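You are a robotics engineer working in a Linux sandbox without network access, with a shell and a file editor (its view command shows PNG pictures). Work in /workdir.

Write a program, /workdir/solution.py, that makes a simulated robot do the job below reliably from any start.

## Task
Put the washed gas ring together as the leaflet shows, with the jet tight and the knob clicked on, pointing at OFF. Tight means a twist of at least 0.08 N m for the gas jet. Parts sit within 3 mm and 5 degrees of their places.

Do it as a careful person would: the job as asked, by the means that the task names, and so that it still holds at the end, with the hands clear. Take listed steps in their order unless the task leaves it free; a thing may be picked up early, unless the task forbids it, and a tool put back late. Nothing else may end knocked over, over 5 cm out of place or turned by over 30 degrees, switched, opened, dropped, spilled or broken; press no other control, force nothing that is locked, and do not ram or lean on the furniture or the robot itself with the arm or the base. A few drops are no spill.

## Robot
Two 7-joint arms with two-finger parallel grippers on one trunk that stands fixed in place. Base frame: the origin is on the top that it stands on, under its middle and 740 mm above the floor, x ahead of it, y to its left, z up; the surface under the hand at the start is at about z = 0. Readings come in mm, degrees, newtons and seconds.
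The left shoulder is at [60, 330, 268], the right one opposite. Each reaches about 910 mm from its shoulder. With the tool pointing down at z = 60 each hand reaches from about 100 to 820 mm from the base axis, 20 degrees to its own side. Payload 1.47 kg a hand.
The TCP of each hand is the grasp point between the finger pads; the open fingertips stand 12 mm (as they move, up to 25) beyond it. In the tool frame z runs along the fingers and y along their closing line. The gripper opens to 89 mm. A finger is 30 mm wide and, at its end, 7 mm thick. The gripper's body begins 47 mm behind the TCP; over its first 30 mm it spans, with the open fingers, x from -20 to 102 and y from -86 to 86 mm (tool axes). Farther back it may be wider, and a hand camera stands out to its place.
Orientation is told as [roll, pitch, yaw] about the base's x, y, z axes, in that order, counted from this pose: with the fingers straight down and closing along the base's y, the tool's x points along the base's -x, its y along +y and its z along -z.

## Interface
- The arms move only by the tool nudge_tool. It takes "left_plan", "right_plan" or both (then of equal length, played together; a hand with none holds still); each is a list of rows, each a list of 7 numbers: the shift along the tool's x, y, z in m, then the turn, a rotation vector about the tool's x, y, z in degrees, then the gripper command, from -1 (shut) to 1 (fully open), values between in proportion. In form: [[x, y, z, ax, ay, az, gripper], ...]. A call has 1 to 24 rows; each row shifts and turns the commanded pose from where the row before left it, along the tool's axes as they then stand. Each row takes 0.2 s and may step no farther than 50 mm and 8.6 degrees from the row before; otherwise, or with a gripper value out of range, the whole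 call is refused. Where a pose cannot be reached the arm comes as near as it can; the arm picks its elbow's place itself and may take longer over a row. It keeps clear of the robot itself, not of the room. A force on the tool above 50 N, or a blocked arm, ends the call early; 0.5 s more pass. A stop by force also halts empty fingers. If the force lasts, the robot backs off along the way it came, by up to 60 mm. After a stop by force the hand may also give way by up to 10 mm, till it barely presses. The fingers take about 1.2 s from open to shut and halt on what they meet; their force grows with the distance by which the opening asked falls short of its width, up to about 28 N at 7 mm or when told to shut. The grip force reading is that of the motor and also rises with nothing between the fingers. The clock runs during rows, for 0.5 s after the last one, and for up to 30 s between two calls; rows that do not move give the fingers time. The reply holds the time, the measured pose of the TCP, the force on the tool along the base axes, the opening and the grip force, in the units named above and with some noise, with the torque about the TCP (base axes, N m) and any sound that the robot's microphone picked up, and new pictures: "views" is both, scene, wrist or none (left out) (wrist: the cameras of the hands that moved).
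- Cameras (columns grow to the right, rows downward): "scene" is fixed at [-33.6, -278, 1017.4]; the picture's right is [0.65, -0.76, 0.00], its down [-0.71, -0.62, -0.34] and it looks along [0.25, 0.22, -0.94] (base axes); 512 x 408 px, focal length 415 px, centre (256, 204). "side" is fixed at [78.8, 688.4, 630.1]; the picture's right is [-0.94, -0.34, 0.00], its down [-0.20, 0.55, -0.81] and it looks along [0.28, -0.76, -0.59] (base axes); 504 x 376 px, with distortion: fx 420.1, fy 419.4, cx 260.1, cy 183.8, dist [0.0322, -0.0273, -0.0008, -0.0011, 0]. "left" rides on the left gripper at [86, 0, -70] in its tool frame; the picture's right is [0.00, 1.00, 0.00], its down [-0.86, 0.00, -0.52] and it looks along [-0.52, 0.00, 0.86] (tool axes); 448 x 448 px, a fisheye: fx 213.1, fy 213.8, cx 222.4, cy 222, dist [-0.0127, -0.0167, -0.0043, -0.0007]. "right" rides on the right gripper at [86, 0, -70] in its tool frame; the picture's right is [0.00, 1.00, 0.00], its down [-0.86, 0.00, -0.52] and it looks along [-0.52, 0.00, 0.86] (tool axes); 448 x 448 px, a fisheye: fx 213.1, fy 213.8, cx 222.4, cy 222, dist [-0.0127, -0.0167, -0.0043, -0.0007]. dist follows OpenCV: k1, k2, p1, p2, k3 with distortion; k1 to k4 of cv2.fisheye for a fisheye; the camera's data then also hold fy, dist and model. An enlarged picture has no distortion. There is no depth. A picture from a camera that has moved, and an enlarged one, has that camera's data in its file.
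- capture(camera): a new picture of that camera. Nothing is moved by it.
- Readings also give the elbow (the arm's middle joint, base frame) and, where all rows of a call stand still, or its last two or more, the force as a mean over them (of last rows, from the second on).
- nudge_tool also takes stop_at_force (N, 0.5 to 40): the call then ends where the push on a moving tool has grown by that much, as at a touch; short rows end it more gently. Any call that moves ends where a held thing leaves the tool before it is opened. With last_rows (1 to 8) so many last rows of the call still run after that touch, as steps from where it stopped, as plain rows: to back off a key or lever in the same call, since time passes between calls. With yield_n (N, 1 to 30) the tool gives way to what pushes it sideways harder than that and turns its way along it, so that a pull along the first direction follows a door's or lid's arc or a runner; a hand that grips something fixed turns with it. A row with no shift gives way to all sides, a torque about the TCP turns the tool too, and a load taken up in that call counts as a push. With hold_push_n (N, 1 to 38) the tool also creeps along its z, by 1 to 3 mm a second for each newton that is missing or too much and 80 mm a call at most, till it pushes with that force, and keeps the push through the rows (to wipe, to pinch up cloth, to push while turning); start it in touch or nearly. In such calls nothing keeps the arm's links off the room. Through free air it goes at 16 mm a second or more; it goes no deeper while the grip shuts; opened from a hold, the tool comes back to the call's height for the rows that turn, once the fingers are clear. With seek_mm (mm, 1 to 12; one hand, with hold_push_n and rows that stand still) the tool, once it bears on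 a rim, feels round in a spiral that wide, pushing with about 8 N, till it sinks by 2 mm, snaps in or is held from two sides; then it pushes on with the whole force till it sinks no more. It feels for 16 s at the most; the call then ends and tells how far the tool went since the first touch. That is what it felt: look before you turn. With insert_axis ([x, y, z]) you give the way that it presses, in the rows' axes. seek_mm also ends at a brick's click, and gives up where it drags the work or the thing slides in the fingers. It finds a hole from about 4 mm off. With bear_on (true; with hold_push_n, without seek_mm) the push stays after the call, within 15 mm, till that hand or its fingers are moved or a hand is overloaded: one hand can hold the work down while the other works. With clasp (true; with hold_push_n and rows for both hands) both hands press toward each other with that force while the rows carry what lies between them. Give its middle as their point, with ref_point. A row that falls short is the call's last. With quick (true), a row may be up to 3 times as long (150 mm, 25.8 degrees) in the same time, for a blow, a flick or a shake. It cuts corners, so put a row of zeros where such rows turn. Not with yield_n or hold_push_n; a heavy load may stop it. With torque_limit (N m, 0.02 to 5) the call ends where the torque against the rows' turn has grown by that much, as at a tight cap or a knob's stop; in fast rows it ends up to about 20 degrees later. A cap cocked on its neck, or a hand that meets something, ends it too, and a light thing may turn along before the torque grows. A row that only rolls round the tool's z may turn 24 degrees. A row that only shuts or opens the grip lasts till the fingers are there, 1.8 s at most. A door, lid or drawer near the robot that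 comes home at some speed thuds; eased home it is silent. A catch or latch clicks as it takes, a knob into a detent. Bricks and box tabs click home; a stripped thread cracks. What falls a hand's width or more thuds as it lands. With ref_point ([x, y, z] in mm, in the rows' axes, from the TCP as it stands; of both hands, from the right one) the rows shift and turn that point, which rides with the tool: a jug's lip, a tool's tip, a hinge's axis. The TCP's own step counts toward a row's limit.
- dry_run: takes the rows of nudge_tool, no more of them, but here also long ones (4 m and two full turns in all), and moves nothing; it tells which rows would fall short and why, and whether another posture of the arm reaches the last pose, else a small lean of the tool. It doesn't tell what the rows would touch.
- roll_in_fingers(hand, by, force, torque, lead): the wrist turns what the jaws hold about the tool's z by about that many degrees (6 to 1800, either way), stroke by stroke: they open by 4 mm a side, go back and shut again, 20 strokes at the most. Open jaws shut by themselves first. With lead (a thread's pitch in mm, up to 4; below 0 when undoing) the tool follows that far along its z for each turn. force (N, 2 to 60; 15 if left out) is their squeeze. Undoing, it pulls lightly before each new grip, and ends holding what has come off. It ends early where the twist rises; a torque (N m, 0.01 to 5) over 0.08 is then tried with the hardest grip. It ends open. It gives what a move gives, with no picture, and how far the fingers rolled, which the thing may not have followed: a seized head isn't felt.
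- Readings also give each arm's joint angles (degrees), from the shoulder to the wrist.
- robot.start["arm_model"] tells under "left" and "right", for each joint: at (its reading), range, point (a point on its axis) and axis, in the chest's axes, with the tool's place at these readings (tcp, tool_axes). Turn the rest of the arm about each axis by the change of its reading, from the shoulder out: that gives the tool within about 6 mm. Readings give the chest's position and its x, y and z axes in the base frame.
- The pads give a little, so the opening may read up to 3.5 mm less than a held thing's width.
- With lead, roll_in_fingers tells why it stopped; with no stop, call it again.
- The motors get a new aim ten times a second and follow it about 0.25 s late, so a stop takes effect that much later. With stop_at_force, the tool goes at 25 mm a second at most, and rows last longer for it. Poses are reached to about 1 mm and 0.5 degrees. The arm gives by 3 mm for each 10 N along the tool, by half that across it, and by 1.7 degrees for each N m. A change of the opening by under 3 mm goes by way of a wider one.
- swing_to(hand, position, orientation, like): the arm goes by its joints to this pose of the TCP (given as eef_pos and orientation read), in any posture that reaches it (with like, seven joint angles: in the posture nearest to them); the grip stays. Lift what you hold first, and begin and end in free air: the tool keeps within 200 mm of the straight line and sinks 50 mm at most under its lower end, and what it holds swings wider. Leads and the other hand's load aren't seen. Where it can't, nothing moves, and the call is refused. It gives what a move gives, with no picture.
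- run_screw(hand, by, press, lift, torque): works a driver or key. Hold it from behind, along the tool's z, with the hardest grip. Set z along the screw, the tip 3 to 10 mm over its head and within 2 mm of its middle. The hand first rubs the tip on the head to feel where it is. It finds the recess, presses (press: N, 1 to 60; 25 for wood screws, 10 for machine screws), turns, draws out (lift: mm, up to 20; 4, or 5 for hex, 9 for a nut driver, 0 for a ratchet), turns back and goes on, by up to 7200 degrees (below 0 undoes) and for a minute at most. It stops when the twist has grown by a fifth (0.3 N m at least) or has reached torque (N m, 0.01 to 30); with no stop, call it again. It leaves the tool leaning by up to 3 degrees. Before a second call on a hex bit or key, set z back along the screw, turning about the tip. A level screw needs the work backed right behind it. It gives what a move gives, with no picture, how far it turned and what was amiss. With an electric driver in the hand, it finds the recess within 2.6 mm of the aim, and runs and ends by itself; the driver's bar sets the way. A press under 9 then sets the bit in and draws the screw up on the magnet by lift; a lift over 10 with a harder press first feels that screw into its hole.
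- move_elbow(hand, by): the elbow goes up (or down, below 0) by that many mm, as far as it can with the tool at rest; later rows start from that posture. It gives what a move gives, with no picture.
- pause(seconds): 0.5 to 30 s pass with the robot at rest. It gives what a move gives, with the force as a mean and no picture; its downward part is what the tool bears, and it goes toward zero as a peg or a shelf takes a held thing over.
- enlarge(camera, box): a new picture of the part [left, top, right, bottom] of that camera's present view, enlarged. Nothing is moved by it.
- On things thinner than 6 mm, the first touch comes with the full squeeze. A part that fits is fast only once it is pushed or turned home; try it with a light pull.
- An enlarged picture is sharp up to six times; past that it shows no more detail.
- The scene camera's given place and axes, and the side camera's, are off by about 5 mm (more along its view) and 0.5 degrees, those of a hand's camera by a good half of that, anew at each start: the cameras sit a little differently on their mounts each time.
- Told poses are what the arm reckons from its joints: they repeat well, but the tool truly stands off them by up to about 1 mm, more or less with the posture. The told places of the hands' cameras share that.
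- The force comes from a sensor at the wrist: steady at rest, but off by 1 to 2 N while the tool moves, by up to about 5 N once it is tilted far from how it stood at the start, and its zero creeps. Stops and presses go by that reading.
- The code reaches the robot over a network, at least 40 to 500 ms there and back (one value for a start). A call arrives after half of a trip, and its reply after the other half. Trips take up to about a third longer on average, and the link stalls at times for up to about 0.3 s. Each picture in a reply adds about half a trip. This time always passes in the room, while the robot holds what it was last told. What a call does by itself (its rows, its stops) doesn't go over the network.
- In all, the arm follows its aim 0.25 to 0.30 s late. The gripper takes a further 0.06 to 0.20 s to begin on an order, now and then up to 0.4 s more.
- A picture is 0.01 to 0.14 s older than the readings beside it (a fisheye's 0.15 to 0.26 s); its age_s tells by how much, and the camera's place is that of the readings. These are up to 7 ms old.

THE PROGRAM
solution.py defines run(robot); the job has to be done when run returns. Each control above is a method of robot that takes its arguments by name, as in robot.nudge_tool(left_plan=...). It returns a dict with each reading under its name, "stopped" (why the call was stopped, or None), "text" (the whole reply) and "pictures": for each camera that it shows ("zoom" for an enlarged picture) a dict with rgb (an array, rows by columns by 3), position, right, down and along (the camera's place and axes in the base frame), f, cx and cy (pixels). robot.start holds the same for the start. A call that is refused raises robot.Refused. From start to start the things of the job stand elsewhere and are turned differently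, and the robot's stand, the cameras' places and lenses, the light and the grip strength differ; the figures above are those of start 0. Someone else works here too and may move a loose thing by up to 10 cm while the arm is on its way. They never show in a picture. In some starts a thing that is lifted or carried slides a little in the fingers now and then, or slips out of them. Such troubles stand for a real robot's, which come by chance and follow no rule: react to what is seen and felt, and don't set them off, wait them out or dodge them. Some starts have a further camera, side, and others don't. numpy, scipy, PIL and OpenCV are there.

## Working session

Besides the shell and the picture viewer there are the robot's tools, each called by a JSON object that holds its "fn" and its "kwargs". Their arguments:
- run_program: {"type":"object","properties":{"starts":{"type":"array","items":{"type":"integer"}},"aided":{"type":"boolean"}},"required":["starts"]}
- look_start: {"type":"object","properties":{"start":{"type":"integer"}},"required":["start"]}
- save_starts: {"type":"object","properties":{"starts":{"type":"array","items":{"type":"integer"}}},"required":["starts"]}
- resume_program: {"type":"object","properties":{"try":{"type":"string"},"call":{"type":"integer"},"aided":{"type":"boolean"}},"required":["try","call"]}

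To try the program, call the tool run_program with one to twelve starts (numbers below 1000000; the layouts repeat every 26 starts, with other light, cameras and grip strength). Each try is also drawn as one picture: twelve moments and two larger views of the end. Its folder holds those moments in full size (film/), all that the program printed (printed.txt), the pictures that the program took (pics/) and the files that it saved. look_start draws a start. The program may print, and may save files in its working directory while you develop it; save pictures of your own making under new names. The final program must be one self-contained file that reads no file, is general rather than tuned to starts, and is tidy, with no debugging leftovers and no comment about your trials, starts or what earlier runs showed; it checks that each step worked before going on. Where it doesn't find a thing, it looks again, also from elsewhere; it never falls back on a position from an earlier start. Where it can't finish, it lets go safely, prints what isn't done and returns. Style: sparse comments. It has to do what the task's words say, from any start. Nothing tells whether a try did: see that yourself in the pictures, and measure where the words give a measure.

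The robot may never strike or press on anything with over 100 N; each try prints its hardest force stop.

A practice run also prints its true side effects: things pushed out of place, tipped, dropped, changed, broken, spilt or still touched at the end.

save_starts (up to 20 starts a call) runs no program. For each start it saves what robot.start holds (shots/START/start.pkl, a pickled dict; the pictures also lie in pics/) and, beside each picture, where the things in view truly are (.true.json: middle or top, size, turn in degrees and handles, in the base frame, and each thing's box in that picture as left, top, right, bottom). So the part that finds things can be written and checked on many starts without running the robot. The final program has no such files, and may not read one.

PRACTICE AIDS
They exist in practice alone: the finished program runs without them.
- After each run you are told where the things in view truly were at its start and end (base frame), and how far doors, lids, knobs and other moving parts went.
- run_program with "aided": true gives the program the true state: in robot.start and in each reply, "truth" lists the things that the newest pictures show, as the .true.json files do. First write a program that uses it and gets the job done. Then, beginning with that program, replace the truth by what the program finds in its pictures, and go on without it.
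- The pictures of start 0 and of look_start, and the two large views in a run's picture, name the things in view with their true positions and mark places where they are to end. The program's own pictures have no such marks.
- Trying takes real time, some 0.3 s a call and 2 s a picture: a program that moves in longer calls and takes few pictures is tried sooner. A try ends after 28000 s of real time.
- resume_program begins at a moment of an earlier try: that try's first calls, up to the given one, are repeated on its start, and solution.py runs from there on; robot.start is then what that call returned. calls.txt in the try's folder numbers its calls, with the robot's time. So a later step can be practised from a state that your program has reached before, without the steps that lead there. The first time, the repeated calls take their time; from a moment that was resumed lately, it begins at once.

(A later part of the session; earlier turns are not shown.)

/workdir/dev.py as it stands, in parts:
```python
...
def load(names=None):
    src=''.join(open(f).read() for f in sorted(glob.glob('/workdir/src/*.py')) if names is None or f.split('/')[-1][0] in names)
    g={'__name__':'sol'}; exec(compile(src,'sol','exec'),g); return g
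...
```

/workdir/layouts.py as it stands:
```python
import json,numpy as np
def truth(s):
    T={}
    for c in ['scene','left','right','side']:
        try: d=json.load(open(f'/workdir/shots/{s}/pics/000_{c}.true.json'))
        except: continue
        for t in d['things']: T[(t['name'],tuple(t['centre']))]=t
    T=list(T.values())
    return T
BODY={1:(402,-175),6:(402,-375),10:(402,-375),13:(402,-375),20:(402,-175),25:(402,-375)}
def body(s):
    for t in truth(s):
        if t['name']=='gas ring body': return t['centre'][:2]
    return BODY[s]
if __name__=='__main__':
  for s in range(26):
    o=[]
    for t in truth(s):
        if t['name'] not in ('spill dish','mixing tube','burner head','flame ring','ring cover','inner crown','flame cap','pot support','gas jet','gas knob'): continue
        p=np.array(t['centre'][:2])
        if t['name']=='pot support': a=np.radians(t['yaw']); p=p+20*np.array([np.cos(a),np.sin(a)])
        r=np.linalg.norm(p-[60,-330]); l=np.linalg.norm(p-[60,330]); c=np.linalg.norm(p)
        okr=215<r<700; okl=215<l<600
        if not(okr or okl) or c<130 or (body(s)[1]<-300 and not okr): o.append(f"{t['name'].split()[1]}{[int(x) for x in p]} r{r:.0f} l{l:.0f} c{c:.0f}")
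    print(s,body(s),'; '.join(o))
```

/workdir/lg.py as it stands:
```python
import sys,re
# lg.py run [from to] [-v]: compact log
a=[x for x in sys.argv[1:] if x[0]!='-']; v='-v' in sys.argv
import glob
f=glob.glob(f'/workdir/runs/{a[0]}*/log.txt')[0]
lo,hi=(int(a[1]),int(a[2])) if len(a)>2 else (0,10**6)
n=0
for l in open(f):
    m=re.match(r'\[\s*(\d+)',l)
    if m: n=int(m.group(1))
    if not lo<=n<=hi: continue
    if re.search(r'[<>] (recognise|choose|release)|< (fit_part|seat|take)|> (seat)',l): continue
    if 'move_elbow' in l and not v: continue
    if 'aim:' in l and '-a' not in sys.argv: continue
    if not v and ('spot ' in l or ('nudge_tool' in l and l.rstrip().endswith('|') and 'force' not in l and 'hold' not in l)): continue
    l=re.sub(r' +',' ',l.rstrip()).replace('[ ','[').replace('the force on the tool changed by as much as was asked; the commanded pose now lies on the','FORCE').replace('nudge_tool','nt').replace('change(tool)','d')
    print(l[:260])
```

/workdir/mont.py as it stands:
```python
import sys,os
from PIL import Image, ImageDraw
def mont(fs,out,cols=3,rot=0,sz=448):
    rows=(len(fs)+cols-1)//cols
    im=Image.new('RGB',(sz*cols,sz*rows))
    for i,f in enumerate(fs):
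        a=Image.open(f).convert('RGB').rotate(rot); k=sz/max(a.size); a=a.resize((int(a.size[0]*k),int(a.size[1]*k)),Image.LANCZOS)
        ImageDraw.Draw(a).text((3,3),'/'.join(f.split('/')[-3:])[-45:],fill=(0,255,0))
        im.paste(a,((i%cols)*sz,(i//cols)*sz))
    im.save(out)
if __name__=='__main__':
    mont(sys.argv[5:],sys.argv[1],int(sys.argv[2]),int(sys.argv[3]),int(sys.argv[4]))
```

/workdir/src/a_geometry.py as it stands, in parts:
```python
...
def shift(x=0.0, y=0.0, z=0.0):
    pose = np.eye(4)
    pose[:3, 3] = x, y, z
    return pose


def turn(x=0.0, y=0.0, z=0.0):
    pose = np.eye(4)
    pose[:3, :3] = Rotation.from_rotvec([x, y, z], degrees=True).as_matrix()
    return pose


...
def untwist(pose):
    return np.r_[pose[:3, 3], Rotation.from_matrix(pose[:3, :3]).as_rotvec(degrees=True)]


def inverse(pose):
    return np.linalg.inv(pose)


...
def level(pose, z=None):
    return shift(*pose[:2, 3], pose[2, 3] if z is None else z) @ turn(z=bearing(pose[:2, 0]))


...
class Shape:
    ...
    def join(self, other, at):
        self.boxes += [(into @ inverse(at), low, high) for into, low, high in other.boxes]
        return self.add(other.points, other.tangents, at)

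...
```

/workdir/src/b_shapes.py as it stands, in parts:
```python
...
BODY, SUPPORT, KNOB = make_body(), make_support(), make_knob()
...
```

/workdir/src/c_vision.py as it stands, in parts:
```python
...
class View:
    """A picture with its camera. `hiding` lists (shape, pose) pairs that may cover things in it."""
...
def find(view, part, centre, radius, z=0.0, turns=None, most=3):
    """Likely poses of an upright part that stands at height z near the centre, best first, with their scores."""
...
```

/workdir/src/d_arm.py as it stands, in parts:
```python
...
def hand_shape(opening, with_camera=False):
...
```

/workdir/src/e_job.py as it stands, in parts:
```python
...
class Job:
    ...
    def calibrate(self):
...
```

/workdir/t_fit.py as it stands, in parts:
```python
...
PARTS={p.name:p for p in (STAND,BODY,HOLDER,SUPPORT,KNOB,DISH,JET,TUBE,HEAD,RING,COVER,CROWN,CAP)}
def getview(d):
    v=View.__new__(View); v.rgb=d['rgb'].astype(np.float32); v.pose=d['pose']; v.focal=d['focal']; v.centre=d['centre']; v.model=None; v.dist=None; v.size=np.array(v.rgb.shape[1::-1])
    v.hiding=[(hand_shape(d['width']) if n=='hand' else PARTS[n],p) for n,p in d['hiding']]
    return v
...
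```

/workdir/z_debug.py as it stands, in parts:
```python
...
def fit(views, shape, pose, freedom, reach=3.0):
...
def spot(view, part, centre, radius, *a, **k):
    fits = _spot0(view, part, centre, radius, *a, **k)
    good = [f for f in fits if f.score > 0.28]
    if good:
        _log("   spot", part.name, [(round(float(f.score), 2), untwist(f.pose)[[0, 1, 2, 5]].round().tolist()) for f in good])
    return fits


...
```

```bash
cd /workdir && python3 lg.py 033_start213 275 300 | cut -c1-200; echo; python3 lg.py 033_start226 104 121 | cut -c1-200; echo;  python3 lg.py 033_start226 405 445 | cut -c1-220
```

```text
[275 501.6] > is_seated pot support[476.81 -90.05 57.47 -0.25 0.92 134.96] pot support
[276 501.6] FIT is_seated pot support score 0.71 n 138 d [-0.12 0.05 -0.08 -0.07 0.4 0.07] in body [64.94 -65. 57.58 -1.61 0.77 134.92]
[276 501.6] < is_seated pot support[477.03 -90.13 57.5 -1.17 0.49 135.05] = .
[276 501.6] < finish pot support[477.03 -90.13 57.5 -1.17 0.49 135.05] = None
[276 501.6] > fit_part pot support
[276 501.6] > search .
[276 501.6] < search = None
[277 502.7] > take pot support[225.58 -363.01 11.5 -0.78 0.79 89.33] .
[280 506.3] FIT sight pot support score 0.75 n 136 d [-0.84 -0.54 -0. 0. -0. 0.06] in body [-186.09 -336.88 11.47 -0.78 0.79 89.22]
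[280 506.3] FIT sight pot support score 0.75 n 136 d [0.28 -0.56 -0.01 0. -0. 0.06] in body [-186.09 -336.88 11.49 -0.78 0.79 89.22]
[283 508.0] FIT sight pot support score 0.85 n 136 d [-0.49 0.48 0.01 0. 0. 0.05] in body [-186.56 -336.39 11.46 -0.78 0.79 89.17]
[285 509.2] nt r 11 {'stop_at_force': 8} [225.6 -352.3 112.3] [0.5 0.8 89.3] F [0.7 -0.4 0.2] T [0.05 0.11 -0.02] w 25.5 E 410 |
[286 512.0] nt r 1 {'stop_at_force': 8} [225.6 -352.3 112.3] [0.5 0.8 89.3] F [0.8 -0.3 0.3] T [0.05 0.12 -0.01] w 25.5 E 410 | right hand out of reach, approached as far as the arm can: row 1 (row 1:
[287 514.2] ! TROUBLE in take the fingers missed the pot support
[287 514.2] > back_off pot support[225.65 -361.69 11.48 -0.78 0.79 89.22] False
[290 518.0] < back_off pot support[225.65 -361.69 11.48 -0.78 0.79 89.22] = None
[290 518.0] > search ['draining holder']
[290 518.0] > hand_views [248.81 -343.28]
[293 520.9] < hand_views = .
[293 520.9] < search = None
[294 523.2] > take pot support[225.33 -361.39 11.48 -0.78 0.79 89.22] .
[297 526.8] FIT sight pot support score 0.79 n 136 d [0.41 -0.34 -0. -0. 0. -0.06] in body [-186.55 -336.5 11.46 -0.78 0.79 89.23]
[297 526.8] FIT sight pot support score 0.79 n 136 d [0.41 -0.34 -0. -0. 0. -0.06] in body [-186.55 -336.5 11.46 -0.78 0.79 89.23]
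[300 529.4] FIT sight pot support score 0.81 n 136 d [0.11 0.24 0. 0. 0. 0.08] in body [-186.79 -336.6 11.47 -0.78 0.79 89.15]

[106 273.6] FIT sight burner head score 0.49 n 620 d [-0.46 -0.76 0. 0. 0. -0.01] in body [43.99 -177.02 0. -0. -0. 0.05]
[106 273.6] FIT sight burner head score 0.45 n 620 d [-0.03 0.88 -0. 0. -0. -0.01] in body [44.2 -178.49 0.01 -0. -0. 0.05]
[109 275.5] FIT sight burner head score 0.29 n 512 d [1.05 0.78 -0. -0. 0. -0.01] in body [44.18 -178.31 0. -0. -0. 0.06]
[109 275.5] ! TROUBLE in take the burner head is not where it was
[109 275.5] > back_off burner head[405.76 -201.43 -0. -0. -0. 0.01] False
[111 277.8] < back_off burner head[405.76 -201.43 -0. -0. -0. 0.01] = None
[111 277.8] > search ['burner head']
[111 277.8] > hand_views [405.76 -201.43]
[114 280.5] < hand_views = .
[114 280.5] < search = None
[115 281.8] > take burner head[405.91 -203.04 -0. -0. -0. 0. ] .
[118 285.0] FIT sight burner head score 0.12 n 618 d [-2.19 0.73 -0.01 0. -0. -0. ] in body [42.41 -177.09 0.01 -0. -0. 0.05]
[118 285.0] FIT sight burner head score 0.16 n 615 d [1.18 -0.1 0. -0. -0. -0.01] in body [29.8 -190.33 0.01 -0. 0. 0.06]
[118 285.0] ! TROUBLE in take the burner head is not where it was
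[118 285.0] > back_off burner head[405.91 -203.04 -0. -0. -0. 0. ] True
[120 287.5] < back_off burner head[405.91 -203.04 -0. -0. -0. 0. ] = None
[120 287.5] > search .
[120 287.5] < search = None
[120 287.5] > trace burner head[405.91 -203.04 -0. -0. -0. 0. ]
[120 287.5] > make_out burner head[405.91 -203.04 -0. -0. -0. 0. ] [405.91 -203.04 -0. -0. -0. 0. ]
[120 287.5] > hand_views [405.93 -203.04 12. ] 3 81.96669567933675 11.999916268733978

[405 620.1] FIT sight gas ring body score 0.68 n 309 d [-0.11 1.13 0.01 -0. 0. -0.02] in body [0.74 -0.86 -0. -0. -0. 0.02]
[406 620.1] FIT inspect_load pot support score 0.94 n 88 d [-0.55 -0.11 0.18 0.08 -0.3 -0.06] in body [-66.21 -63.74 87.84 -0.55 0.82 45.17]
[408 622.0] nt r 3 {'stop_at_force': 8} [304.7 -83.2 154.8] [0.6 -0.2 -134.1] F [-0.2 0.2 -0.5] T [-0.01 -0.04 0. ] w 10.0 E 563 |
[409 623.2] nt r 24 {'stop_at_force': 8} [304.2 -83. 148.2] [0.6 -0.2 -134.1] F [-1. 0. 0.9] T [-0.03 0.04 -0.01] w 10.0 E 563 | stopped in row 12 (right hand): FORCE row's line, as far along as the tool got
[410 626.2] FIT inspect_load pot support score 0.86 n 88 d [-0.04 -0.07 0.02 0.07 -0.02 -0.02] in body [-64.98 -64.92 72.44 -0.53 0.96 45.19]
[411 626.2] nt r 8 {'hold_push_n': 12, 'insert_axis': [0.0027105793636377964, -0.007248564889394599, 0.9999700550849285], 'seek_mm': 3} [303.5 -83. 132.1] [0.4 0.1 -134.2] F [-0.4 -0.4 1.5] T [-0.04 0. 0. ] w 10.0 E 564 
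[411 630.0] < insert pot support[296.15 -89.63 56.28 -0.22 0.75 45.12] gas ring body[361.73 -25.16 -0.01 0. -0. 0.03] = None
[411 630.0] > finish pot support[296.15 -89.63 56.28 -0.22 0.75 45.12] pot support
[413 632.4] > is_seated pot support[296.15 -89.53 56.18 -0.22 0.75 45.12] pot support
[414 632.4] FIT is_seated pot support score 0.84 n 104 d [0.39 0.07 0.17 0.31 -1.71 0.06] in body [-64.72 -64.82 57.33 -0.8 2.68 44.92]
[414 632.4] < is_seated pot support[296.7 -90.25 57.49 -0.39 0.95 45.03] = .
[414 632.4] < finish pot support[296.7 -90.25 57.49 -0.39 0.95 45.03] = None
[414 632.4] > fit_part gas knob
[414 632.4] > search .
[414 632.4] < search = None
[415 633.5] > take gas knob[55.83 125.95 -0. -0. 0. -95.93] .
[416 633.5] dry_run right right hand would fall short: row 5 (row 5: the arm would meet the other arm; short by 7.0 mm and 1.0 degrees; another posture of the arm reaches the last pose)
[416 633.5] > bring_out gas knob[55.83 125.95 -0. -0. 0. -95.93]
[417 634.5] > take gas knob[55.83 125.95 -0. -0. 0. -95.93] .
[420 640.3] FIT sight gas knob score 0.71 n 233 d [-2.71 -2.44 -0.01 0.01 0. -1.62] in body [-308.52 148.83 0.02 -0. 0. -94.33]
[420 640.3] FIT sight gas knob score 0.72 n 233 d [-0.83 0.15 -0. -0. -0. 1.13] in body [-308.55 148.83 0.02 -0. 0. -94.08]
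[423 641.8] FIT sight gas knob score 0.78 n 195 d [-0.66 0.08 -0. 0. 0. -0.49] in body [-308.51 148.17 0.02 -0. 0. -93.59]
[425 643.1] nt r 8 {'stop_at_force': 8} [52.7 124. 38.5] [0.1 0.3 -93.4] F [-0.4 -0.1 1.5] T [-0.01 -0.02 0.01] w 23.5 E 515 | stopped in row 8 (right hand): FORCE row's line, as far along as the tool got
[425 645.6] ! TROUBLE in take the fingers met something over the gas knob
[425 645.6] ! TROUBLE in bring_out the fingers met something over the gas knob
[425 645.6] > back_off gas knob[53.14 122.85 0. -0. -0. -93.56] False
[427 648.3] < back_off gas knob[53.14 122.85 0. -0. -0. -93.56] = None
[427 648.3] > search ['gas knob']
[427 648.3] > hand_views [53.14 122.85]
[428 648.3] dry_run right right hand would fall short: row 4, 5 (row 4: the arm would meet the other arm; short by 53.0 mm and 5.0 degrees; no clear posture reaches the last pose from here)
[429 648.3] dry_run right right hand would fall short: row 4, 5 (row 4: the arm would meet the other arm; short by 19.0 mm and 2.0 degrees; no clear posture reaches the last pose from here; it does with the tool turned b
[432 652.4] < hand_views = .
[432 652.4] < search = None
[433 653.6] > take gas knob[54.9 124.67 0. -0. 0. -97.2 ] .
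[436 658.2] FIT sight gas knob score 0.60 n 233 d [-1.1 -0.92 -0. -0. 0. -2.38] in body [-307.8 149.02 0.02 -0. 0. -94.85]
[436 658.2] FIT sight gas knob score 0.61 n 232 d [-0.94 0.23 0. 0. -0. 0.25] in body [-307.84 149.03 0.02 -0. 0. -94.48]
[439 659.7] FIT sight gas knob score 0.72 n 208 d [-0.2 -0.38 -0. -0. 0. -0.74] in body [-308.24 148.86 0.02 -0. -0. -93.73]
[441 660.9] nt r 7 {'stop_at_force': 8} [53.4 123.6 39.1] [0.1 0. -93.9] F [0. -0.1 1.7] T [-0.03 -0.01 0. ] w 27.3 E 531 |
[444 665.6] FIT inspect_load gas knob score 0.88 n 163 d [0.79 -0.53 -1.13 0.09 -0.82 0.33] in body [-309.05 149.11 10.75 -0.75 -0.72 -94.06]
[444 665.6] TOOK gas knob w 11.6 z 13.5 tool tilt 0 part tilt 1
[444 665.6] > insert gas knob[52.6 123.79 10.73 -0.75 -0.72 -94.04] gas ring body[361.73 -25.16 -0.01 0. -0. 0.03] . 12 0 5
```

```bash
cd /workdir && python3 - <<'EOF'
import re,glob,collections,numpy as np
S=collections.defaultdict(list)
for f in glob.glob('runs/03[0-3]_start*/log.txt'):
    best={}
    for l in open(f):
        m=re.match(r'\[ *(\d+).*FIT (\w+) (.*?) score ([\d.]+) n (\d+)',l)
        if m:
            k=(m[2],m[3],m[1]); best[k]=max(best.get(k,0),float(m[4]))
    for (w,p,n),s in best.items(): S[w,p].append((s,f.split('/')[1][-3:]+':'+n))
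for k in sorted(S):
    v=sorted(S[k]); print(k,len(v),'median',v[len(v)//2][0],' '.join(f'{s}({n})' for s,n in v[:6]))
EOF
python3 mont.py /tmp/m.png 3 0 500 runs/033_start226/f106_sight_head.jpg runs/033_start226/f109_sight_head.jpg runs/033_start226/f118_sight_head.jpg
```

```text
('inspect_load', 'burner head') 72 median 0.67 0.55(152:119) 0.56(214:136) 0.58(154:120) 0.6(134:371) 0.6(169:145) 0.61(152:114)
('inspect_load', 'flame cap') 108 median 0.75 0.31(153:227) 0.58(152:227) 0.62(152:208) 0.63(151:253) 0.64(152:212) 0.65(164:231)
('inspect_load', 'flame ring') 73 median 0.77 0.51(211:152) 0.68(154:139) 0.69(151:167) 0.69(214:160) 0.7(134:390) 0.7(152:138)
('inspect_load', 'gas jet') 82 median 0.91 0.84(153:65) 0.85(148:65) 0.85(148:70) 0.85(152:65) 0.85(155:106) 0.86(155:82)
('inspect_load', 'gas knob') 126 median 0.89 0.58(170:565) 0.7(136:414) 0.71(214:397) 0.71(214:423) 0.73(136:418) 0.76(214:401)
('inspect_load', 'inner crown') 116 median 0.83 0.32(214:229) 0.64(170:339) 0.67(214:224) 0.69(170:335) 0.71(155:235) 0.71(157:225)
('inspect_load', 'mixing tube') 91 median 0.86 0.77(214:107) 0.78(149:115) 0.78(152:95) 0.78(163:99) 0.79(153:91) 0.79(157:106)
('inspect_load', 'pot support') 373 median 0.76 0.44(166:432) 0.46(214:379) 0.49(214:328) 0.5(152:314) 0.54(165:713) 0.55(134:548)
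('inspect_load', 'ring cover') 78 median 0.69 0.09(165:276) 0.17(165:264) 0.26(165:555) 0.31(165:559) 0.39(165:517) 0.6(214:183)
('inspect_load', 'spill dish') 72 median 0.68 0.36(210:53) 0.51(152:47) 0.56(153:42) 0.56(166:58) 0.56(214:39) 0.56(214:44)
('is_seated', 'burner head') 36 median 0.7 0.59(152:126) 0.59(214:143) 0.6(223:125) 0.61(134:378) 0.61(212:182) 0.62(167:125)
('is_seated', 'flame cap') 36 median 0.8 0.69(154:219) 0.7(155:284) 0.71(210:224) 0.72(212:274) 0.72(214:278) 0.73(158:227)
('is_seated', 'flame ring') 36 median 0.75 0.63(154:150) 0.67(153:169) 0.68(152:149) 0.7(134:401) 0.7(214:166) 0.72(151:178)
('is_seated', 'gas jet') 36 median 0.89 0.84(223:77) 0.85(154:80) 0.85(214:95) 0.86(136:95) 0.86(152:78) 0.86(208:91)
('is_seated', 'gas knob') 36 median 0.83 0.76(134:599) 0.78(133:374) 0.78(152:366) 0.78(154:349) 0.78(223:389) 0.79(169:392)
('is_seated', 'inner crown') 36 median 0.85 0.77(152:195) 0.78(155:261) 0.8(134:447) 0.81(151:224) 0.81(212:251) 0.81(214:255)
('is_seated', 'mixing tube') 36 median 0.85 0.76(152:102) 0.78(134:354) 0.79(167:101) 0.79(214:119) 0.79(215:120) 0.79(223:101)
('is_seated', 'pot support') 144 median 0.73 0.63(152:318) 0.63(157:351) 0.64(157:326) 0.64(165:766) 0.64(212:327) 0.64(214:357)
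('is_seated', 'ring cover') 36 median 0.67 0.57(152:172) 0.63(130:176) 0.63(151:201) 0.63(154:173) 0.63(212:228) 0.63(223:174)
('is_seated', 'spill dish') 36 median 0.76 0.72(134:275) 0.73(154:53) 0.73(155:69) 0.73(165:88) 0.74(152:53) 0.74(157:56)
('sight', 'burner head') 75 median 0.67 0.16(226:118) 0.29(226:109) 0.34(226:136) 0.47(226:133) 0.49(166:183) 0.49(226:106)
('sight', 'draining holder') 10 median 0.72 0.67(149:335) 0.68(166:499) 0.69(212:381) 0.71(212:442) 0.72(153:354) 0.72(210:458)
('sight', 'flame cap') 112 median 0.62 0.35(226:292) 0.44(170:405) 0.45(151:263) 0.45(170:380) 0.46(226:289) 0.47(209:349)
('sight', 'flame ring') 76 median 0.61 0.34(226:160) 0.38(226:157) 0.41(130:134) 0.44(152:130) 0.44(154:134) 0.45(130:137)
('sight', 'gas jet') 87 median 0.89 0.14(208:61) 0.25(157:63) 0.76(154:57) 0.79(155:74) 0.8(148:57) 0.8(152:57)
('sight', 'gas knob') 119 median 0.78 0.61(226:436) 0.65(152:347) 0.65(214:389) 0.66(165:770) 0.68(134:580) 0.7(133:355)
('sight', 'gas ring body') 468 median 0.71 0.46(226:94) 0.5(226:328) 0.51(226:69) 0.52(226:353) 0.53(152:258) 0.54(155:339)
('sight', 'inner crown') 123 median 0.75 0.14(170:188) 0.41(226:249) 0.51(226:246) 0.57(214:236) 0.59(214:216) 0.6(154:177)
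('sight', 'mixing tube') 92 median 0.76 0.6(134:334) 0.6(214:99) 0.61(226:82) 0.63(152:82) 0.63(157:98) 0.63(212:92)
('sight', 'pot support') 332 median 0.84 0.69(166:514) 0.69(213:327) 0.71(154:278) 0.71(166:450) 0.72(134:530) 0.72(154:226)
('sight', 'ring cover') 82 median 0.63 0.16(165:270) 0.38(226:183) 0.44(226:180) 0.45(210:162) 0.46(150:156) 0.49(214:173)
('sight', 'spill dish') 96 median 0.5 0.1(134:47) 0.19(215:43) 0.21(169:31) 0.35(134:199) 0.36(134:179) 0.36(226:37)
```

View /tmp/m.png

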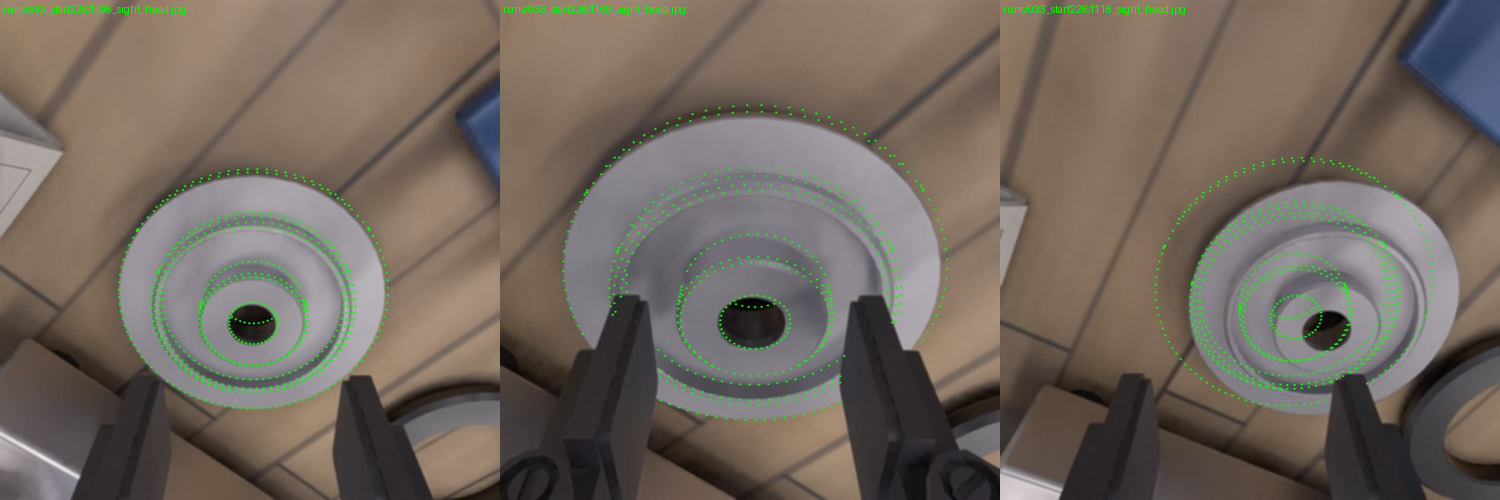

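```bash
cd /workdir && python3 lg.py 033_start226 0 70 | cut -c1-220 | head -60; ls runs/033_start226 | head -30; ls *.py | tr '\n' ' '; cat t_load.py | head -40
```

```text
[0 0.0] > search ['gas ring body']
[6 12.6] < search = None
[7 17.9] > calibrate
[19 48.7] < calibrate = None
[19 48.7] > search ['draining holder', 'spill dish', 'gas jet', 'mixing tube', 'burner head', 'flame ring', 'ring cover', 'inner crown', 'flame cap', 'gas knob']
[29 59.1] < search = None
[29 59.1] > fit_part spill dish
[29 59.1] > search .
[29 59.1] < search = None
[30 79.1] > take spill dish[397.38 271.65 -0. -0. 0. 0.01] .
[34 90.2] FIT sight spill dish score 0.44 n 388 d [-1.4 4.6 -1.33 -0. -0.01 -0.02] in body [31.81 293.34 -0. -0. 0. 0.05]
[34 90.2] FIT sight spill dish score 0.43 n 392 d [0.36 -1.65 0.47 -0. 0. 0. ] in body [34.78 290.94 -0. -0. 0. 0.03]
[37 91.9] FIT sight spill dish score 0.36 n 378 d [0.42 0.28 -0.08 0. -0. -0.01] in body [31.89 292.83 -0. -0. 0. 0.06]
[39 93.1] nt r 9 {'stop_at_force': 8} [343.7 219.4 31.2] [-16.1 0. 134.9] F [-0.2 -0.1 0.2] T [0.01 -0.03 0. ] w 20.0 E 448 |
[42 97.7] FIT inspect_load spill dish score 0.56 n 340 d [0.17 1.61 1.6 0.84 -0.07 0.02] in body [30.24 291.37 7.58 0.5 -0.4 -0.04]
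[42 97.7] SLID spill dish [0.14 2.18 -2.6 ] 0 True
[42 97.7] TOOK spill dish w 6 z 7 tool tilt 16 part tilt 0
[42 97.7] > insert spill dish[392.23 270.37 6.96 -0.24 0.07 -0.03] gas ring body[361.09 -24.06 0. 0. 0. -0.02] . 6 0 5
[46 101.8] FIT sight gas ring body score 0.59 n 419 d [0.83 -0.49 0.14 0. 0.05 0.16] in body [0.7 -0.68 -0. 0. 0. -0.17]
[47 101.8] FIT inspect_load spill dish score 0.71 n 355 d [0.01 0.22 0.36 -0.43 -0. -0.01] in body [-0.8 0.03 75.8 -0.24 0.39 -30.13]
[49 103.6] nt r 3 {'stop_at_force': 8} [293.1 -44.5 101. ] [-16.4 0. 104.6] F [-0.2 -0.1 -1. ] T [-0.01 0.07 0.01] w 5.7 E 556 |
[50 104.8] nt r 15 {'stop_at_force': 8} [292.6 -44.1 90.2] [-16.6 0. 104.8] F [0.3 0.3 1.8] T [0.02 0.05 0.09] w 5.7 E 557 | stopped in row 15 (right hand): FORCE row's line, as far along as the tool got
[50 108.7] < insert spill dish[361.29 -24.43 56.32 -0.08 -0.1 -30.02] gas ring body[361.79 -24.74 -0. 0. 0. -0.18] = None
[50 108.7] > finish spill dish[361.29 -24.43 56.32 -0.08 -0.1 -30.02] spill dish
[52 111.1] > is_seated spill dish[361.39 -25.33 56.42 -0.08 -0.1 -30.02] spill dish
[53 111.1] FIT is_seated spill dish score 0.76 n 354 d [-0.59 0.07 2.19 -0.25 0.24 -0.06] in body [0.39 0.71 55.88 -0.34 0.09 -30.03]
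[53 111.1] < is_seated spill dish[361.79 -24.74 58. 0. 0. -30.2 ] = .
[53 111.1] < finish spill dish[361.79 -24.74 58. 0. 0. -30.2 ] = None
[53 111.1] > fit_part gas jet
[53 111.1] > search .
[53 111.1] < search = None
[54 112.4] > take gas jet[117.64 -44.85 -0. -0. -0. -0. ] .
[57 116.0] FIT sight gas jet score 0.84 n 127 d [1.26 2.34 -0. 0. -0. -0. ] in body [-243.46 -23.48 0. -0. -0. 0.18]
[57 116.0] FIT sight gas jet score 0.84 n 127 d [-0.24 -0.16 0. -0. -0. 0. ] in body [-243.46 -23.48 0. -0. -0. 0.18]
[60 117.5] FIT sight gas jet score 0.85 n 127 d [0.17 -0.4 0. -0. 0. 0. ] in body [-243.19 -23.13 0. -0. -0. 0.18]
[62 118.7] nt r 9 {'stop_at_force': 8} [118.2 -47.1 28. ] [-0.1 -0.1 164.9] F [0. -0.1 0.3] T [0.01 -0.02 0.01] w 34.0 E 563 |
[65 123.6] FIT inspect_load gas jet score 0.88 n 109 d [-1.77 -0.57 1.6 0.32 -0.29 0.02] in body [-244.71 -21.83 8.61 0.36 0.1 0.16]
[65 123.6] SLID gas jet [-1.56 1.02 -1.59] 0 True
[65 123.6] TOOK gas jet w 17.6 z 3 tool tilt 0 part tilt 0
[65 123.6] > insert gas jet[117.01 -45.79 8.61 0.36 0.1 -0.02] gas ring body[361.79 -24.74 -0. 0. 0. -0.18] . 10 4 5
[69 127.3] FIT sight gas ring body score 0.51 n 565 d [-0.29 0.05 0. 0. 0. -0.16] in body [-0.24 0.17 -0. 0. -0. 0.16]
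[70 127.3] FIT inspect_load gas jet score 0.87 n 109 d [-0.11 -0.01 0.09 0.03 -0.07 0.02] in body [-0.22 -1.17 85.52 0.22 0.06 -30.32]
calls.txt
f034_sight_dish.jpg
f034_sight_dish.pkl
f037_sight_dish.jpg
f037_sight_dish.pkl
f042_inspect_load_dish.jpg
f042_inspect_load_dish.pkl
f046_sight_body.jpg
f046_sight_body.pkl
f047_inspect_load_dish.jpg
f047_inspect_load_dish.pkl
f053_is_seated_dish.jpg
f053_is_seated_dish.pkl
f057_sight_jet.jpg
f057_sight_jet.pkl
f060_sight_jet.jpg
f060_sight_jet.pkl
f065_inspect_load_jet.jpg
f065_inspect_load_jet.pkl
f069_sight_body.jpg
f069_sight_body.pkl
f070_inspect_load_jet.jpg
f070_inspect_load_jet.pkl
f078_is_seated_jet.jpg
f078_is_seated_jet.pkl
f082_sight_tube.jpg
f082_sight_tube.pkl
f085_sight_tube.jpg
f085_sight_tube.pkl
f090_inspect_load_tube.jpg
base.py dev.py ed.py layouts.py lg.py mont.py r.py solution.py t1.py t2.py t3.py t4.py t5.py t6.py t_cal.py t_cr.py t_det.py t_drop.py t_fit.py t_hold.py t_load.py t_load2.py t_mo.py t_ov.py t_pinch.py t_prof.py t_rum.py t_show.py t_spot.py t_survey.py t_sv.py t_v.py x.py x_drop.py z_debug.py from t_fit import *
import time
np.set_printoptions(suppress=True,precision=1,linewidth=200)
W={'spill dish':6,'gas jet':17.6,'mixing tube':28,'burner head':40,'flame ring':16,'ring cover':22.6,'inner crown':50,'flame cap':54,'pot support':10,'gas knob':11.6}
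R=collections.defaultdict(list)
t0=time.time()
for f in sorted(glob.glob(sys.argv[1])):
    d=pickle.load(open(f,'rb')); v=getview(d); part=PARTS[d['name']]; tool=d['tool']; pose=d['start']
    fr=(2,2,1,2,2,2); base=fit([v],part,pose,fr,4); best=base
    pads=tool@shift(z=tip_depth(W[d['name']])-4)
    for drop,swing in product((0,3,6,10,14),(0,-7,7,-15,15,-25,25)):
        o=fit([v],part,pads@turn(y=swing)@inverse(pads)@shift(z=-drop)@pose,fr,3)
        if o.score>best.score: best=o
    dz=best.pose[:3,3]-base.pose[:3,3]; ang=np.linalg.norm(untwist(inverse(base.pose)@best.pose)[3:])
    R[d['name']].append(base.score)
    if best.score>base.score+0.02 and (np.linalg.norm(dz)>1.2 or ang>2.5): print(f[5:-4],round(base.score,2),round(best.score,2),tool[:3,:3].T@dz,round(ang),flush=True)
for k,v in R.items(): print(k,len(v),np.percentile(v,[0,10,50,90])*100)
print(time.time()-t0)
```

```bash
cd /workdir && cat t_cal.py | head -50; cat t_fit.py | head -30; ls runs/033_start226/pics | head -40 | tr '\n' ' '; cat runs/033_start226/pics/0{09,10}_zoom.json 2>/dev/null | head -c 900; head -22 runs/033_start226/calls.txt | cut -c1-200; python3 - <<'EOF'
import re,glob,collections,numpy as np
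seat={'spill dish':58,'gas jet':64,'mixing tube':64,'burner head':74,'flame ring':87,'ring cover':94.5,'inner crown':92,'flame cap':102,'gas knob':60}
for f in sorted(glob.glob('runs/03[0-3]_start*/log.txt')):
    dz=[];sc=[];xy=[]
    for l in open(f):
        m=re.match(r'.*FIT is_seated (.*?) score ([\d.]+).*in body \[(.*)\]',l)
        if m and m[1] in seat: v=np.array(m[3].split(),float); dz.append(v[2]-seat[m[1]])
        m=re.match(r'.*FIT sight gas ring body score ([\d.]+)',l)
        if m: sc.append(float(m[1]))
    if dz: print(f.split('/')[1][-3:], 'dz',np.round(np.median(dz),1),'body',np.round(np.median(sc),2),end=' | ')
EOF
```

```text
import dev,pickle,numpy as np,time,sys,re
G=dev.load('abcd'); globals().update({k:v for k,v in G.items() if not k.startswith('__')})
from layouts import truth,body as tb
np.set_printoptions(suppress=True,precision=2,linewidth=200)
def mk(d):
    v=View.__new__(View); v.told=d['told']; v.pose=d['told'].copy(); v.focal=d['focal'].copy(); v.centre=d['centre']; v.model=None; v.dist=None; v.rgb=d['rgb']; v.size=np.array(v.rgb.shape[1::-1]); v.tool=d['tool']; v.hiding=[(hand_shape(89),v.tool)]
    return v
def calibrate2(fits, body):
    matches = [match for found in fits for match in found.matches]
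    leeway = np.r_[[5, 5, 8, 0.4, 0.4, 0.4], [50, 50, 0.4, 0.1, 0.1, 10], 0.03,[0.2, 0.2, 0.2, 0.03, 0.03, 0.03] * len(matches)]
    def misses(x):
        pose, out = body @ twist(x[6:12]), [x / leeway]
        for m, own in zip(matches, x[13:].reshape(-1, 6)):
            pixels = m.view.project(carry(pose, m.points), m.view.told @ twist(x[:6] + own))
            pixels=(pixels-m.view.centre)*(1+x[12])+m.view.centre
            miss = ((pixels * m.normals).sum(1) - m.targets) * np.sqrt(m.weights)
            out.append(miss / (1 + miss ** 2) ** 0.25)
        return np.concatenate(out)
    x = least_squares(misses, np.zeros(len(leeway)), method="lm").x
    return x[:6],x[6:12],x[12]
for s in map(int,sys.argv[1:]):
    pics=pickle.load(open(f'runs/010_start{s}/survey.pkl','rb'))
    body=find(View(pics[0]),BODY,(400,0),500)[0][1]
    views=[mk(d) for d in pickle.load(open(f'runs/010_start{s}/cal.pkl','rb'))]
    t0=time.time()
    fits=[]
    p=find(views[0],BODY,body[:2,3],30,turns=np.arange(-6,7,1.5)+bearing(body[:2,0]),most=1)[0][1]
    f=max((fit(views[:1],BODY,p@shift(z=z)@turn(z=a),(4,4,3,.5,.5,1),8) for z in range(-12,13,4) for a in (-2,-1,0,1,2)),key=lambda f:f.score)
    for v in views:
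        g=fit([v],BODY,level(f.pose),(5,5,2,.5,.5,1),14); fits.append(g)
        print('  ',untwist(g.pose),round(g.score,2),g.count)
    t1=time.time()
    mount,b=calibrate(fits,level(fits[0].pose,0))
    print(s,'mount',untwist(mount),'body',untwist(b),'true',tb(s),round(t1-t0,1),round(time.time()-t1,1))
    print('   with f',calibrate2(fits,b))
    for v in views:
        v.pose=v.told@mount
        f=fit([v],BODY,b,(2,2,.1,.05,.05,.5),1.5); print('     ',untwist(inverse(b)@f.pose),round(f.score,2))
    dev.sheet([dev.overlay(G,v,BODY,b,1) for v in views])
import dev,glob,pickle,numpy as np,collections,sys
G=dev.load(); globals().update({k:v for k,v in G.items() if k[:2]!='__'})
PARTS={p.name:p for p in (STAND,BODY,HOLDER,SUPPORT,KNOB,DISH,JET,TUBE,HEAD,RING,COVER,CROWN,CAP)}
def getview(d):
    v=View.__new__(View); v.rgb=d['rgb'].astype(np.float32); v.pose=d['pose']; v.focal=d['focal']; v.centre=d['centre']; v.model=None; v.dist=None; v.size=np.array(v.rgb.shape[1::-1])
    v.hiding=[(hand_shape(d['width']) if n=='hand' else PARTS[n],p) for n,p in d['hiding']]
    return v
if __name__=='__main__':
  R=collections.defaultdict(list)
  for f in sorted(glob.glob('runs/025_start[56][8162]/f*.pkl')+glob.glob('runs/025_start73/f*.pkl')):
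    d=pickle.load(open(f,'rb')); v=getview(d); who=f.split('/')[-1][5:-4]
    fr={'si':FLAT,'in':(2,2,1,2,2,2),'is':(1,1,2,2,2,3)}[who[:2]]
    row=[]
    for tol in (0,0.2,0.3):
        G['TOL']=tol; r=fit([v],PARTS[d['name']],d['start'],fr,5 if who[:2]=='si' else 4); row+=[r.score,np.linalg.norm(r.pose[:3,3]-d['end'][:3,3])]
    w=fit([v],PARTS[d['name']],shift(14,9)@d['start'],fr,4); row.append(w.score)
    R[who].append(row)
  for k,v in sorted(R.items()):
    v=np.array(v); print(f"{k:22s} n{len(v):3d}"," | ".join(f"min {v[:,i].min():.2f} med {np.median(v[:,i]):.2f} d {v[:,i+1].max():.1f}" for i in (0,2,4)),f"wrong max {v[:,6].max():.2f}")
000_left.json 000_left.png 000_right.json 000_right.png 000_scene.json 000_scene.png 000_side.json 000_side.png 008_scene.json 008_scene.png 014_zoom.json 014_zoom.png 017_zoom.json 017_zoom.png 019_zoom.json 019_zoom.png 022_zoom.json 022_zoom.png 024_zoom.json 024_zoom.png 031_scene.json 031_scene.png 032_zoom.json 032_zoom.png 033_zoom.json 033_zoom.png 034_zoom.json 034_zoom.png 035_zoom.json 035_zoom.png 036_zoom.json 036_zoom.png 037_zoom.json 037_zoom.png 044_zoom.json 044_zoom.png 048_zoom.json 048_zoom.png 054_zoom.json 054_zoom.png 1 1.3 s move_elbow
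2 6.8 s nudge_tool
3 7.6 s nudge_tool
4 8.5 s move_elbow
5 12.6 s nudge_tool
6 12.6 s capture
7 17.9 s move_elbow
8 23.3 s nudge_tool
9 25.7 s nudge_tool
10 25.8 s enlarge
11 29.5 s nudge_tool
12 29.6 s enlarge
13 32.8 s nudge_tool
14 32.9 s enlarge
15 36.6 s nudge_tool
16 36.7 s enlarge
17 40.0 s nudge_tool
18 40.0 s enlarge
19 48.7 s move_elbow
20 49.7 s move_elbow
21 55.9 s nudge_tool
22 59.1 s nudge_tool
130 dz -0.5 body 0.71 | 133 dz -0.4 body 0.73 | 134 dz -0.4 body 0.66 | 135 dz -0.4 body 0.74 | 136 dz -0.1 body 0.74 | 142 dz -0.7 body 0.71 | 147 dz -0.1 body 0.71 | 148 dz -0.4 body 0.72 | 149 dz -0.3 body 0.7 | 150 dz -0.3 body 0.74 | 151 dz -0.3 body 0.65 | 152 dz -0.5 body 0.62 | 148 dz -0.1 body 0.72 | 153 dz -0.4 body 0.72 | 154 dz -0.7 body 0.65 | 155 dz -0.4 body 0.69 | 157 dz -0.3 body 0.68 | 158 dz -0.3 body 0.71 | 163 dz -0.5 body 0.71 | 164 dz -0.1 body 0.68 | 165 dz -0.3 body 0.71 | 166 dz -0.2 body 0.7 | 167 dz -0.3 body 0.73 | 169 dz -0.5 body 0.72 | 170 dz -0.4 body 0.73 | 208 dz -0.4 body 0.71 | 209 dz -0.4 body 0.72 | 210 dz -0.4 body 0.71 | 211 dz -0.4 body 0.75 | 212 dz -0.1 body 0.7 | 213 dz -0.5 body 0.71 | 214 dz -0.6 body 0.63 | 215 dz -0.3 body 0.7 | 216 dz -0.3 body 0.76 | 223 dz -0.4 body 0.72 | 224 dz -0.7 body 0.71 | 226 dz -2.1 body 0.57 | 
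```

```bash
cd /workdir && cat runs/033_start226/pics/014_zoom.json; echo; cat dev.py | head -40; cat > t_cal2.py <<'EOF'
import dev,glob,json,sys,re,numpy as np,cv2,time
G=dev.load(); globals().update({k:v for k,v in G.items() if k[:2]!='__'})
np.set_printoptions(suppress=True,precision=2,linewidth=200)
LENS=np.eye(4); LENS[:3,0]=(0,1,0); LENS[:3,1]=(-0.857,0,-0.515); LENS[:3,2]=(-0.515,0,0.857); LENS[:3,3]=(86,0,-70)
def pic(f):
    d=json.load(open(f)); d=d.get('camera',d) if isinstance(d.get('camera'),dict) else d
    d['rgb']=cv2.imread(f[:-5]+'.png')[:,:,::-1]; return d
def cal_views(run):
    fs=sorted(glob.glob(f'runs/{run}/pics/*_zoom.json')); vs=[]
    for f in fs[:5]:
        v=View(pic(f)); v.hiding=[(hand_shape(89),v.pose@inverse(LENS))]; vs.append(v)
    scene=View(pic(sorted(glob.glob(f'runs/{run}/pics/*_scene.json'))[1]))
    body=max(spot(scene,BODY,(400,0),500),key=lambda f:f.score).pose
    return vs,body
if __name__=='__main__':
  for run in sys.argv[1:]:
    views,body=cal_views(run); print(run,untwist(body))
    rough = [pose for _, pose in find(views[0], BODY, body[:2, 3], 80, most=2)]
    starts = [pose @ shift(z=z) @ turn(z=a) for pose, z, a in product(rough, range(-12, 13, 4), range(-2, 3))]
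    fits = [fit(views[:1], BODY, pose, (4, 4, 3, 0.5, 0.5, 1), 8) for pose in starts]
    first = max(fits, key=lambda found: found.score)
    print(' first',untwist(first.pose),round(first.score,2))
    fits = [fit([view], BODY, level(first.pose), (5, 5, 2, 0.5, 0.5, 1), 14) for view in views]
    for f in fits: print('   ',untwist(f.pose),round(f.score,2),f.count)
    fits = [found for found in fits if found.score > max(0.45, 0.8 * first.score)]
    c,pose=calibrate(fits,level(first.pose,0)); print(' corr',untwist(c),'body',untwist(pose))
    for v in views:
        v.pose=v.pose@c; f=fit([v],BODY,pose,(2,2,2,.1,.1,.5),3); print('     ',untwist(inverse(pose)@f.pose),round(f.score,2))
EOF
python3 t_cal2.py 033_start226 033_start224 033_start214
```

```text
{"position": [267.5, 13.8, 240.2], "right": [0.0097, 1.0, -0.0023], "down": [0.8577, -0.0071, 0.5141], "along": [0.5141, -0.007, -0.8577], "f": 315.7, "cx": 331.2, "cy": 317.0, "age_s": 0.259}
import glob,pickle
def load(names=None):
    src=''.join(open(f).read() for f in sorted(glob.glob('/workdir/src/*.py')) if names is None or f.split('/')[-1][0] in names)
    g={'__name__':'sol'}; exec(compile(src,'sol','exec'),g); return g
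L=lambda n,r='004': pickle.load(open(f'/workdir/runs/{r}_start0/{n}.pkl','rb'))
def overlay(G,view,shape,pose,up=2,text=''):
    import cv2,numpy as np
    im=cv2.resize((255*(view.rgb/255)**0.7).astype(np.uint8),None,fx=up,fy=up,interpolation=cv2.INTER_CUBIC)
    P=G['carry'](pose,shape.points); seen=view.sees(P,[(shape,pose)])
    for u in view.project(P[seen]): cv2.circle(im,tuple(np.round(((u+.5)*up-.5)*8).astype(int)),8,(0,255,0),-1,cv2.LINE_AA,3)
    cv2.putText(im,text,(5,20),0,0.6,(255,255,0),2)
    return im
def sheet(ims,out='m.png',cols=3):
    import cv2,numpy as np
    h=max(i.shape[0] for i in ims); w=max(i.shape[1] for i in ims)
    S=np.zeros((h*((len(ims)+cols-1)//cols),w*cols,3),np.uint8)
    for k,i in enumerate(ims): S[k//cols*h:k//cols*h+i.shape[0],k%cols*w:k%cols*w+i.shape[1]]=i
    cv2.imwrite('/workdir/'+out,S[:,:,::-1])
def gn(res,x,iters=3,c=0.6,nrob=None):
    import numpy as np
    for _ in range(iters):
        r=res(x); J=np.array([(res(x+1e-3*e)-r)/1e-3 for e in np.eye(len(x))]).T
        dx=np.zeros(len(x))
        for k in range(6):
            e=r+J@dx; w=1/(1+(e/c)**2) if k else np.ones(len(e))
            if nrob: w[nrob:]=1
            dx=-np.linalg.solve(J.T@(J*w[:,None]),J.T@(w*r))
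        x=x+dx
    return x,np.median(np.abs(res(x)[:nrob]))
033_start226 [372.85 -32.     0.     0.    -0.    -0.48]
 first [361.15 -23.56   1.77   0.2    0.22   0.07] 0.77
    [361.15 -23.57   1.73   0.2    0.22   0.07] 0.77 624
    [360.12 -24.17   0.93   0.27   0.45   0.1 ] 0.77 679
    [360.8  -24.12   0.88   0.21   0.2    0.04] 0.72 714
    [361.21 -23.77   1.62   0.23  -0.13   0.05] 0.7 699
    [360.73 -24.5    1.95   0.02   0.02  -0.  ] 0.75 714
 corr [-0.3  -1.21  1.13 -0.13  0.06  0.17] body [360.81 -24.09   0.     0.     0.    -0.06]
      [0.44 0.3  0.25 0.06 0.02 0.02] 0.74
      [-0.24 -0.3  -0.47  0.03  0.06  0.05] 0.76
      [ 0.05 -0.16 -0.29  0.02  0.06  0.02] 0.72
      [ 0.42  0.1   0.19  0.03  0.   -0.  ] 0.7
      [-0.17 -0.45  0.54  0.03  0.05 -0.06] 0.74
033_start224 [ 406.88 -171.73   -0.     -0.     -0.     -0.65]
 first [ 410.51 -175.87    1.23    0.06    0.13    0.08] 0.75
    [ 410.5  -175.87    1.21    0.06    0.14    0.08] 0.75 678
    [ 411.1  -176.38    1.07    0.09    0.22    0.13] 0.7 712
    [ 412.97 -176.88    1.23   -0.34    0.06    0.07] 0.72 713
    [ 413.19 -175.45    1.39   -0.17   -0.03    0.11] 0.77 664
    [ 412.15 -173.98    1.93    0.19    0.13    0.08] 0.68 716
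 corr [-0.76 -0.16  1.42  0.07 -0.14  0.01] body [ 411.93 -175.62    0.      0.      0.      0.01]
      [-0.08 -0.17 -0.07 -0.    0.01 -0.02] 0.75
      [ 0.09  0.21 -0.16  0.02  0.02  0.01] 0.7
      [ 0.05 -0.09 -0.2  -0.05  0.01 -0.02] 0.72
      [-0.01  0.09  0.09 -0.    0.01  0.01] 0.77
      [0.19 0.08 0.54 0.01 0.04 0.04] 0.68
033_start214 [ 411.51 -388.56    0.      0.     -0.     -0.09]
 first [ 413.97 -373.94    0.32   -0.15   -0.35   -0.13] 0.63
    [ 413.96 -373.93    0.32   -0.15   -0.35   -0.12] 0.63 719
    [ 412.79 -373.52    0.14   -0.08   -0.23   -0.04] 0.57 615
    [ 410.68 -374.34   -0.4     0.22    0.01   -0.07] 0.66 707
    [ 410.91 -375.43   -0.24    0.31    0.2    -0.04] 0.67 717
    [ 412.42 -376.24    0.2    -0.19    0.27   -0.06] 0.62 716
 corr [-0.93 -1.26 -0.83 -0.    0.35  0.07] body [ 412.27 -374.78    0.      0.      0.      0.05]
      [ 0.22  0.16  0.1   0.01 -0.03 -0.05] 0.62
      [ 0.06 -0.15  0.08 -0.03  0.    0.01] 0.57
      [-0.03 -0.12 -0.13 -0.01  0.01  0.  ] 0.66
      [-0.03  0.01 -0.31  0.02 -0.    0.03] 0.67
      [-0.19  0.13  0.24 -0.    0.01  0.01] 0.62
```

```bash
cd /workdir && cat > /tmp/t.py <<'EOF'
from t_fit import *
np.set_printoptions(suppress=True,precision=2,linewidth=200)
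for f in sorted(glob.glob(sys.argv[1]))[:int(sys.argv[2])]:
    d=pickle.load(open(f,'rb')); v=getview(d); part=PARTS[d['name']]
    best=max((fit([v],part,shift(z=z)@d['end'],(3,3,3,.3,.3,1),4) for z in (-6,-4,-2,0,2)),key=lambda r:r.score)
    dd=best.pose[:3,3]-d['end'][:3,3]
    print(f.split('/')[-1][:-4].ljust(26),'score',round(best.score,2),'d base',dd,'d cam',v.pose[:3,:3].T@dd,'dist',round(np.linalg.norm(best.pose[:3,3]-v.pose[:3,3])),'f',v.focal,v.centre)
EOF
PYTHONPATH=. python3 /tmp/t.py 'runs/033_start226/f*_sight_*.pkl' 24; for k in 014 017 019 022 024; do cat runs/033_start226/pics/${k}_zoom.json; echo; done; cat runs/033_start226/pics/000_right.json; cat runs/033_start224/pics/000_right.json
```

```text
{"position": [267.5, 13.8, 240.2], "right": [0.0097, 1.0, -0.0023], "down": [0.8577, -0.0071, 0.5141], "along": [0.5141, -0.007, -0.8577], "f": 315.7, "cx": 331.2, "cy": 317.0, "age_s": 0.259}
{"position": [328.9, 5.6, 239.5], "right": [0.9617, 0.274, -0.0052], "down": [0.2377, -0.8247, 0.513], "along": [0.1364, -0.4947, -0.8584], "f": 245.0, "cx": 170.8, "cy": 347.2, "age_s": 0.259}
{"position": [409.3, 78.4, 238.6], "right": [0.7612, -0.6484, -0.0038], "down": [-0.5523, -0.6514, 0.5202], "along": [-0.3398, -0.394, -0.854], "f": 280.2, "cx": 183.3, "cy": 283.4, "age_s": 0.236}
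{"position": [431.5, -112.2, 239.2], "right": [-0.4095, -0.9123, 0.001], "down": [-0.778, 0.3498, 0.522], "along": [-0.4765, 0.213, -0.8529], "f": 254.6, "cx": 328.9, "cy": 317.0, "age_s": 0.239}
{"position": [367.7, -71.8, 239.8], "right": [-0.9862, -0.166, 0.0031], "down": [-0.1407, 0.8452, 0.5157], "along": [-0.0882, 0.508, -0.8568], "f": 273.0, "cx": 178.4, "cy": 357.6, "age_s": 0.262}
{"position": [318.8, -224.9, 383.9], "right": [-0.0041, 1.0, -0.0057], "down": [0.8553, 0.0064, 0.5182], "along": [0.5182, -0.0028, -0.8553], "f": 213.1, "cx": 222.4, "cy": 222.0, "fy": 213.8, "dist": [-0.0127, -0.0167, -0.0043, -0.0007], "model": "fisheye", "age_s": 0.261}{"position": [314.6, -500.2, 381.7], "right": [-0.0001, 1.0, -0.0014], "down": [0.8565, 0.0008, 0.5161], "along": [0.5161, -0.0012, -0.8565], "f": 213.1, "cx": 222.4, "cy": 222.0, "fy": 213.8, "dist": [-0.0127, -0.0167, -0.0043, -0.0007], "model": "fisheye", "age_s": 0.204}Traceback (most recent call last):
  File "/tmp/t.py", line 1, in <module>
    from t_fit import *
  File "/workdir/t_fit.py", line 2, in <module>
    G=dev.load(); globals().update({k:v for k,v in G.items() if k[:2]!='__'})
  File "/workdir/dev.py", line 4, in load
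    g={'__name__':'sol'}; exec(compile(src,'sol','exec'),g); return g
                          ~~~~^^^^^^^^^^^^^^^^^^^^^^^^^^^^^
  File "sol", line 8, in <module>
ModuleNotFoundError: No module named 'cv2'
```

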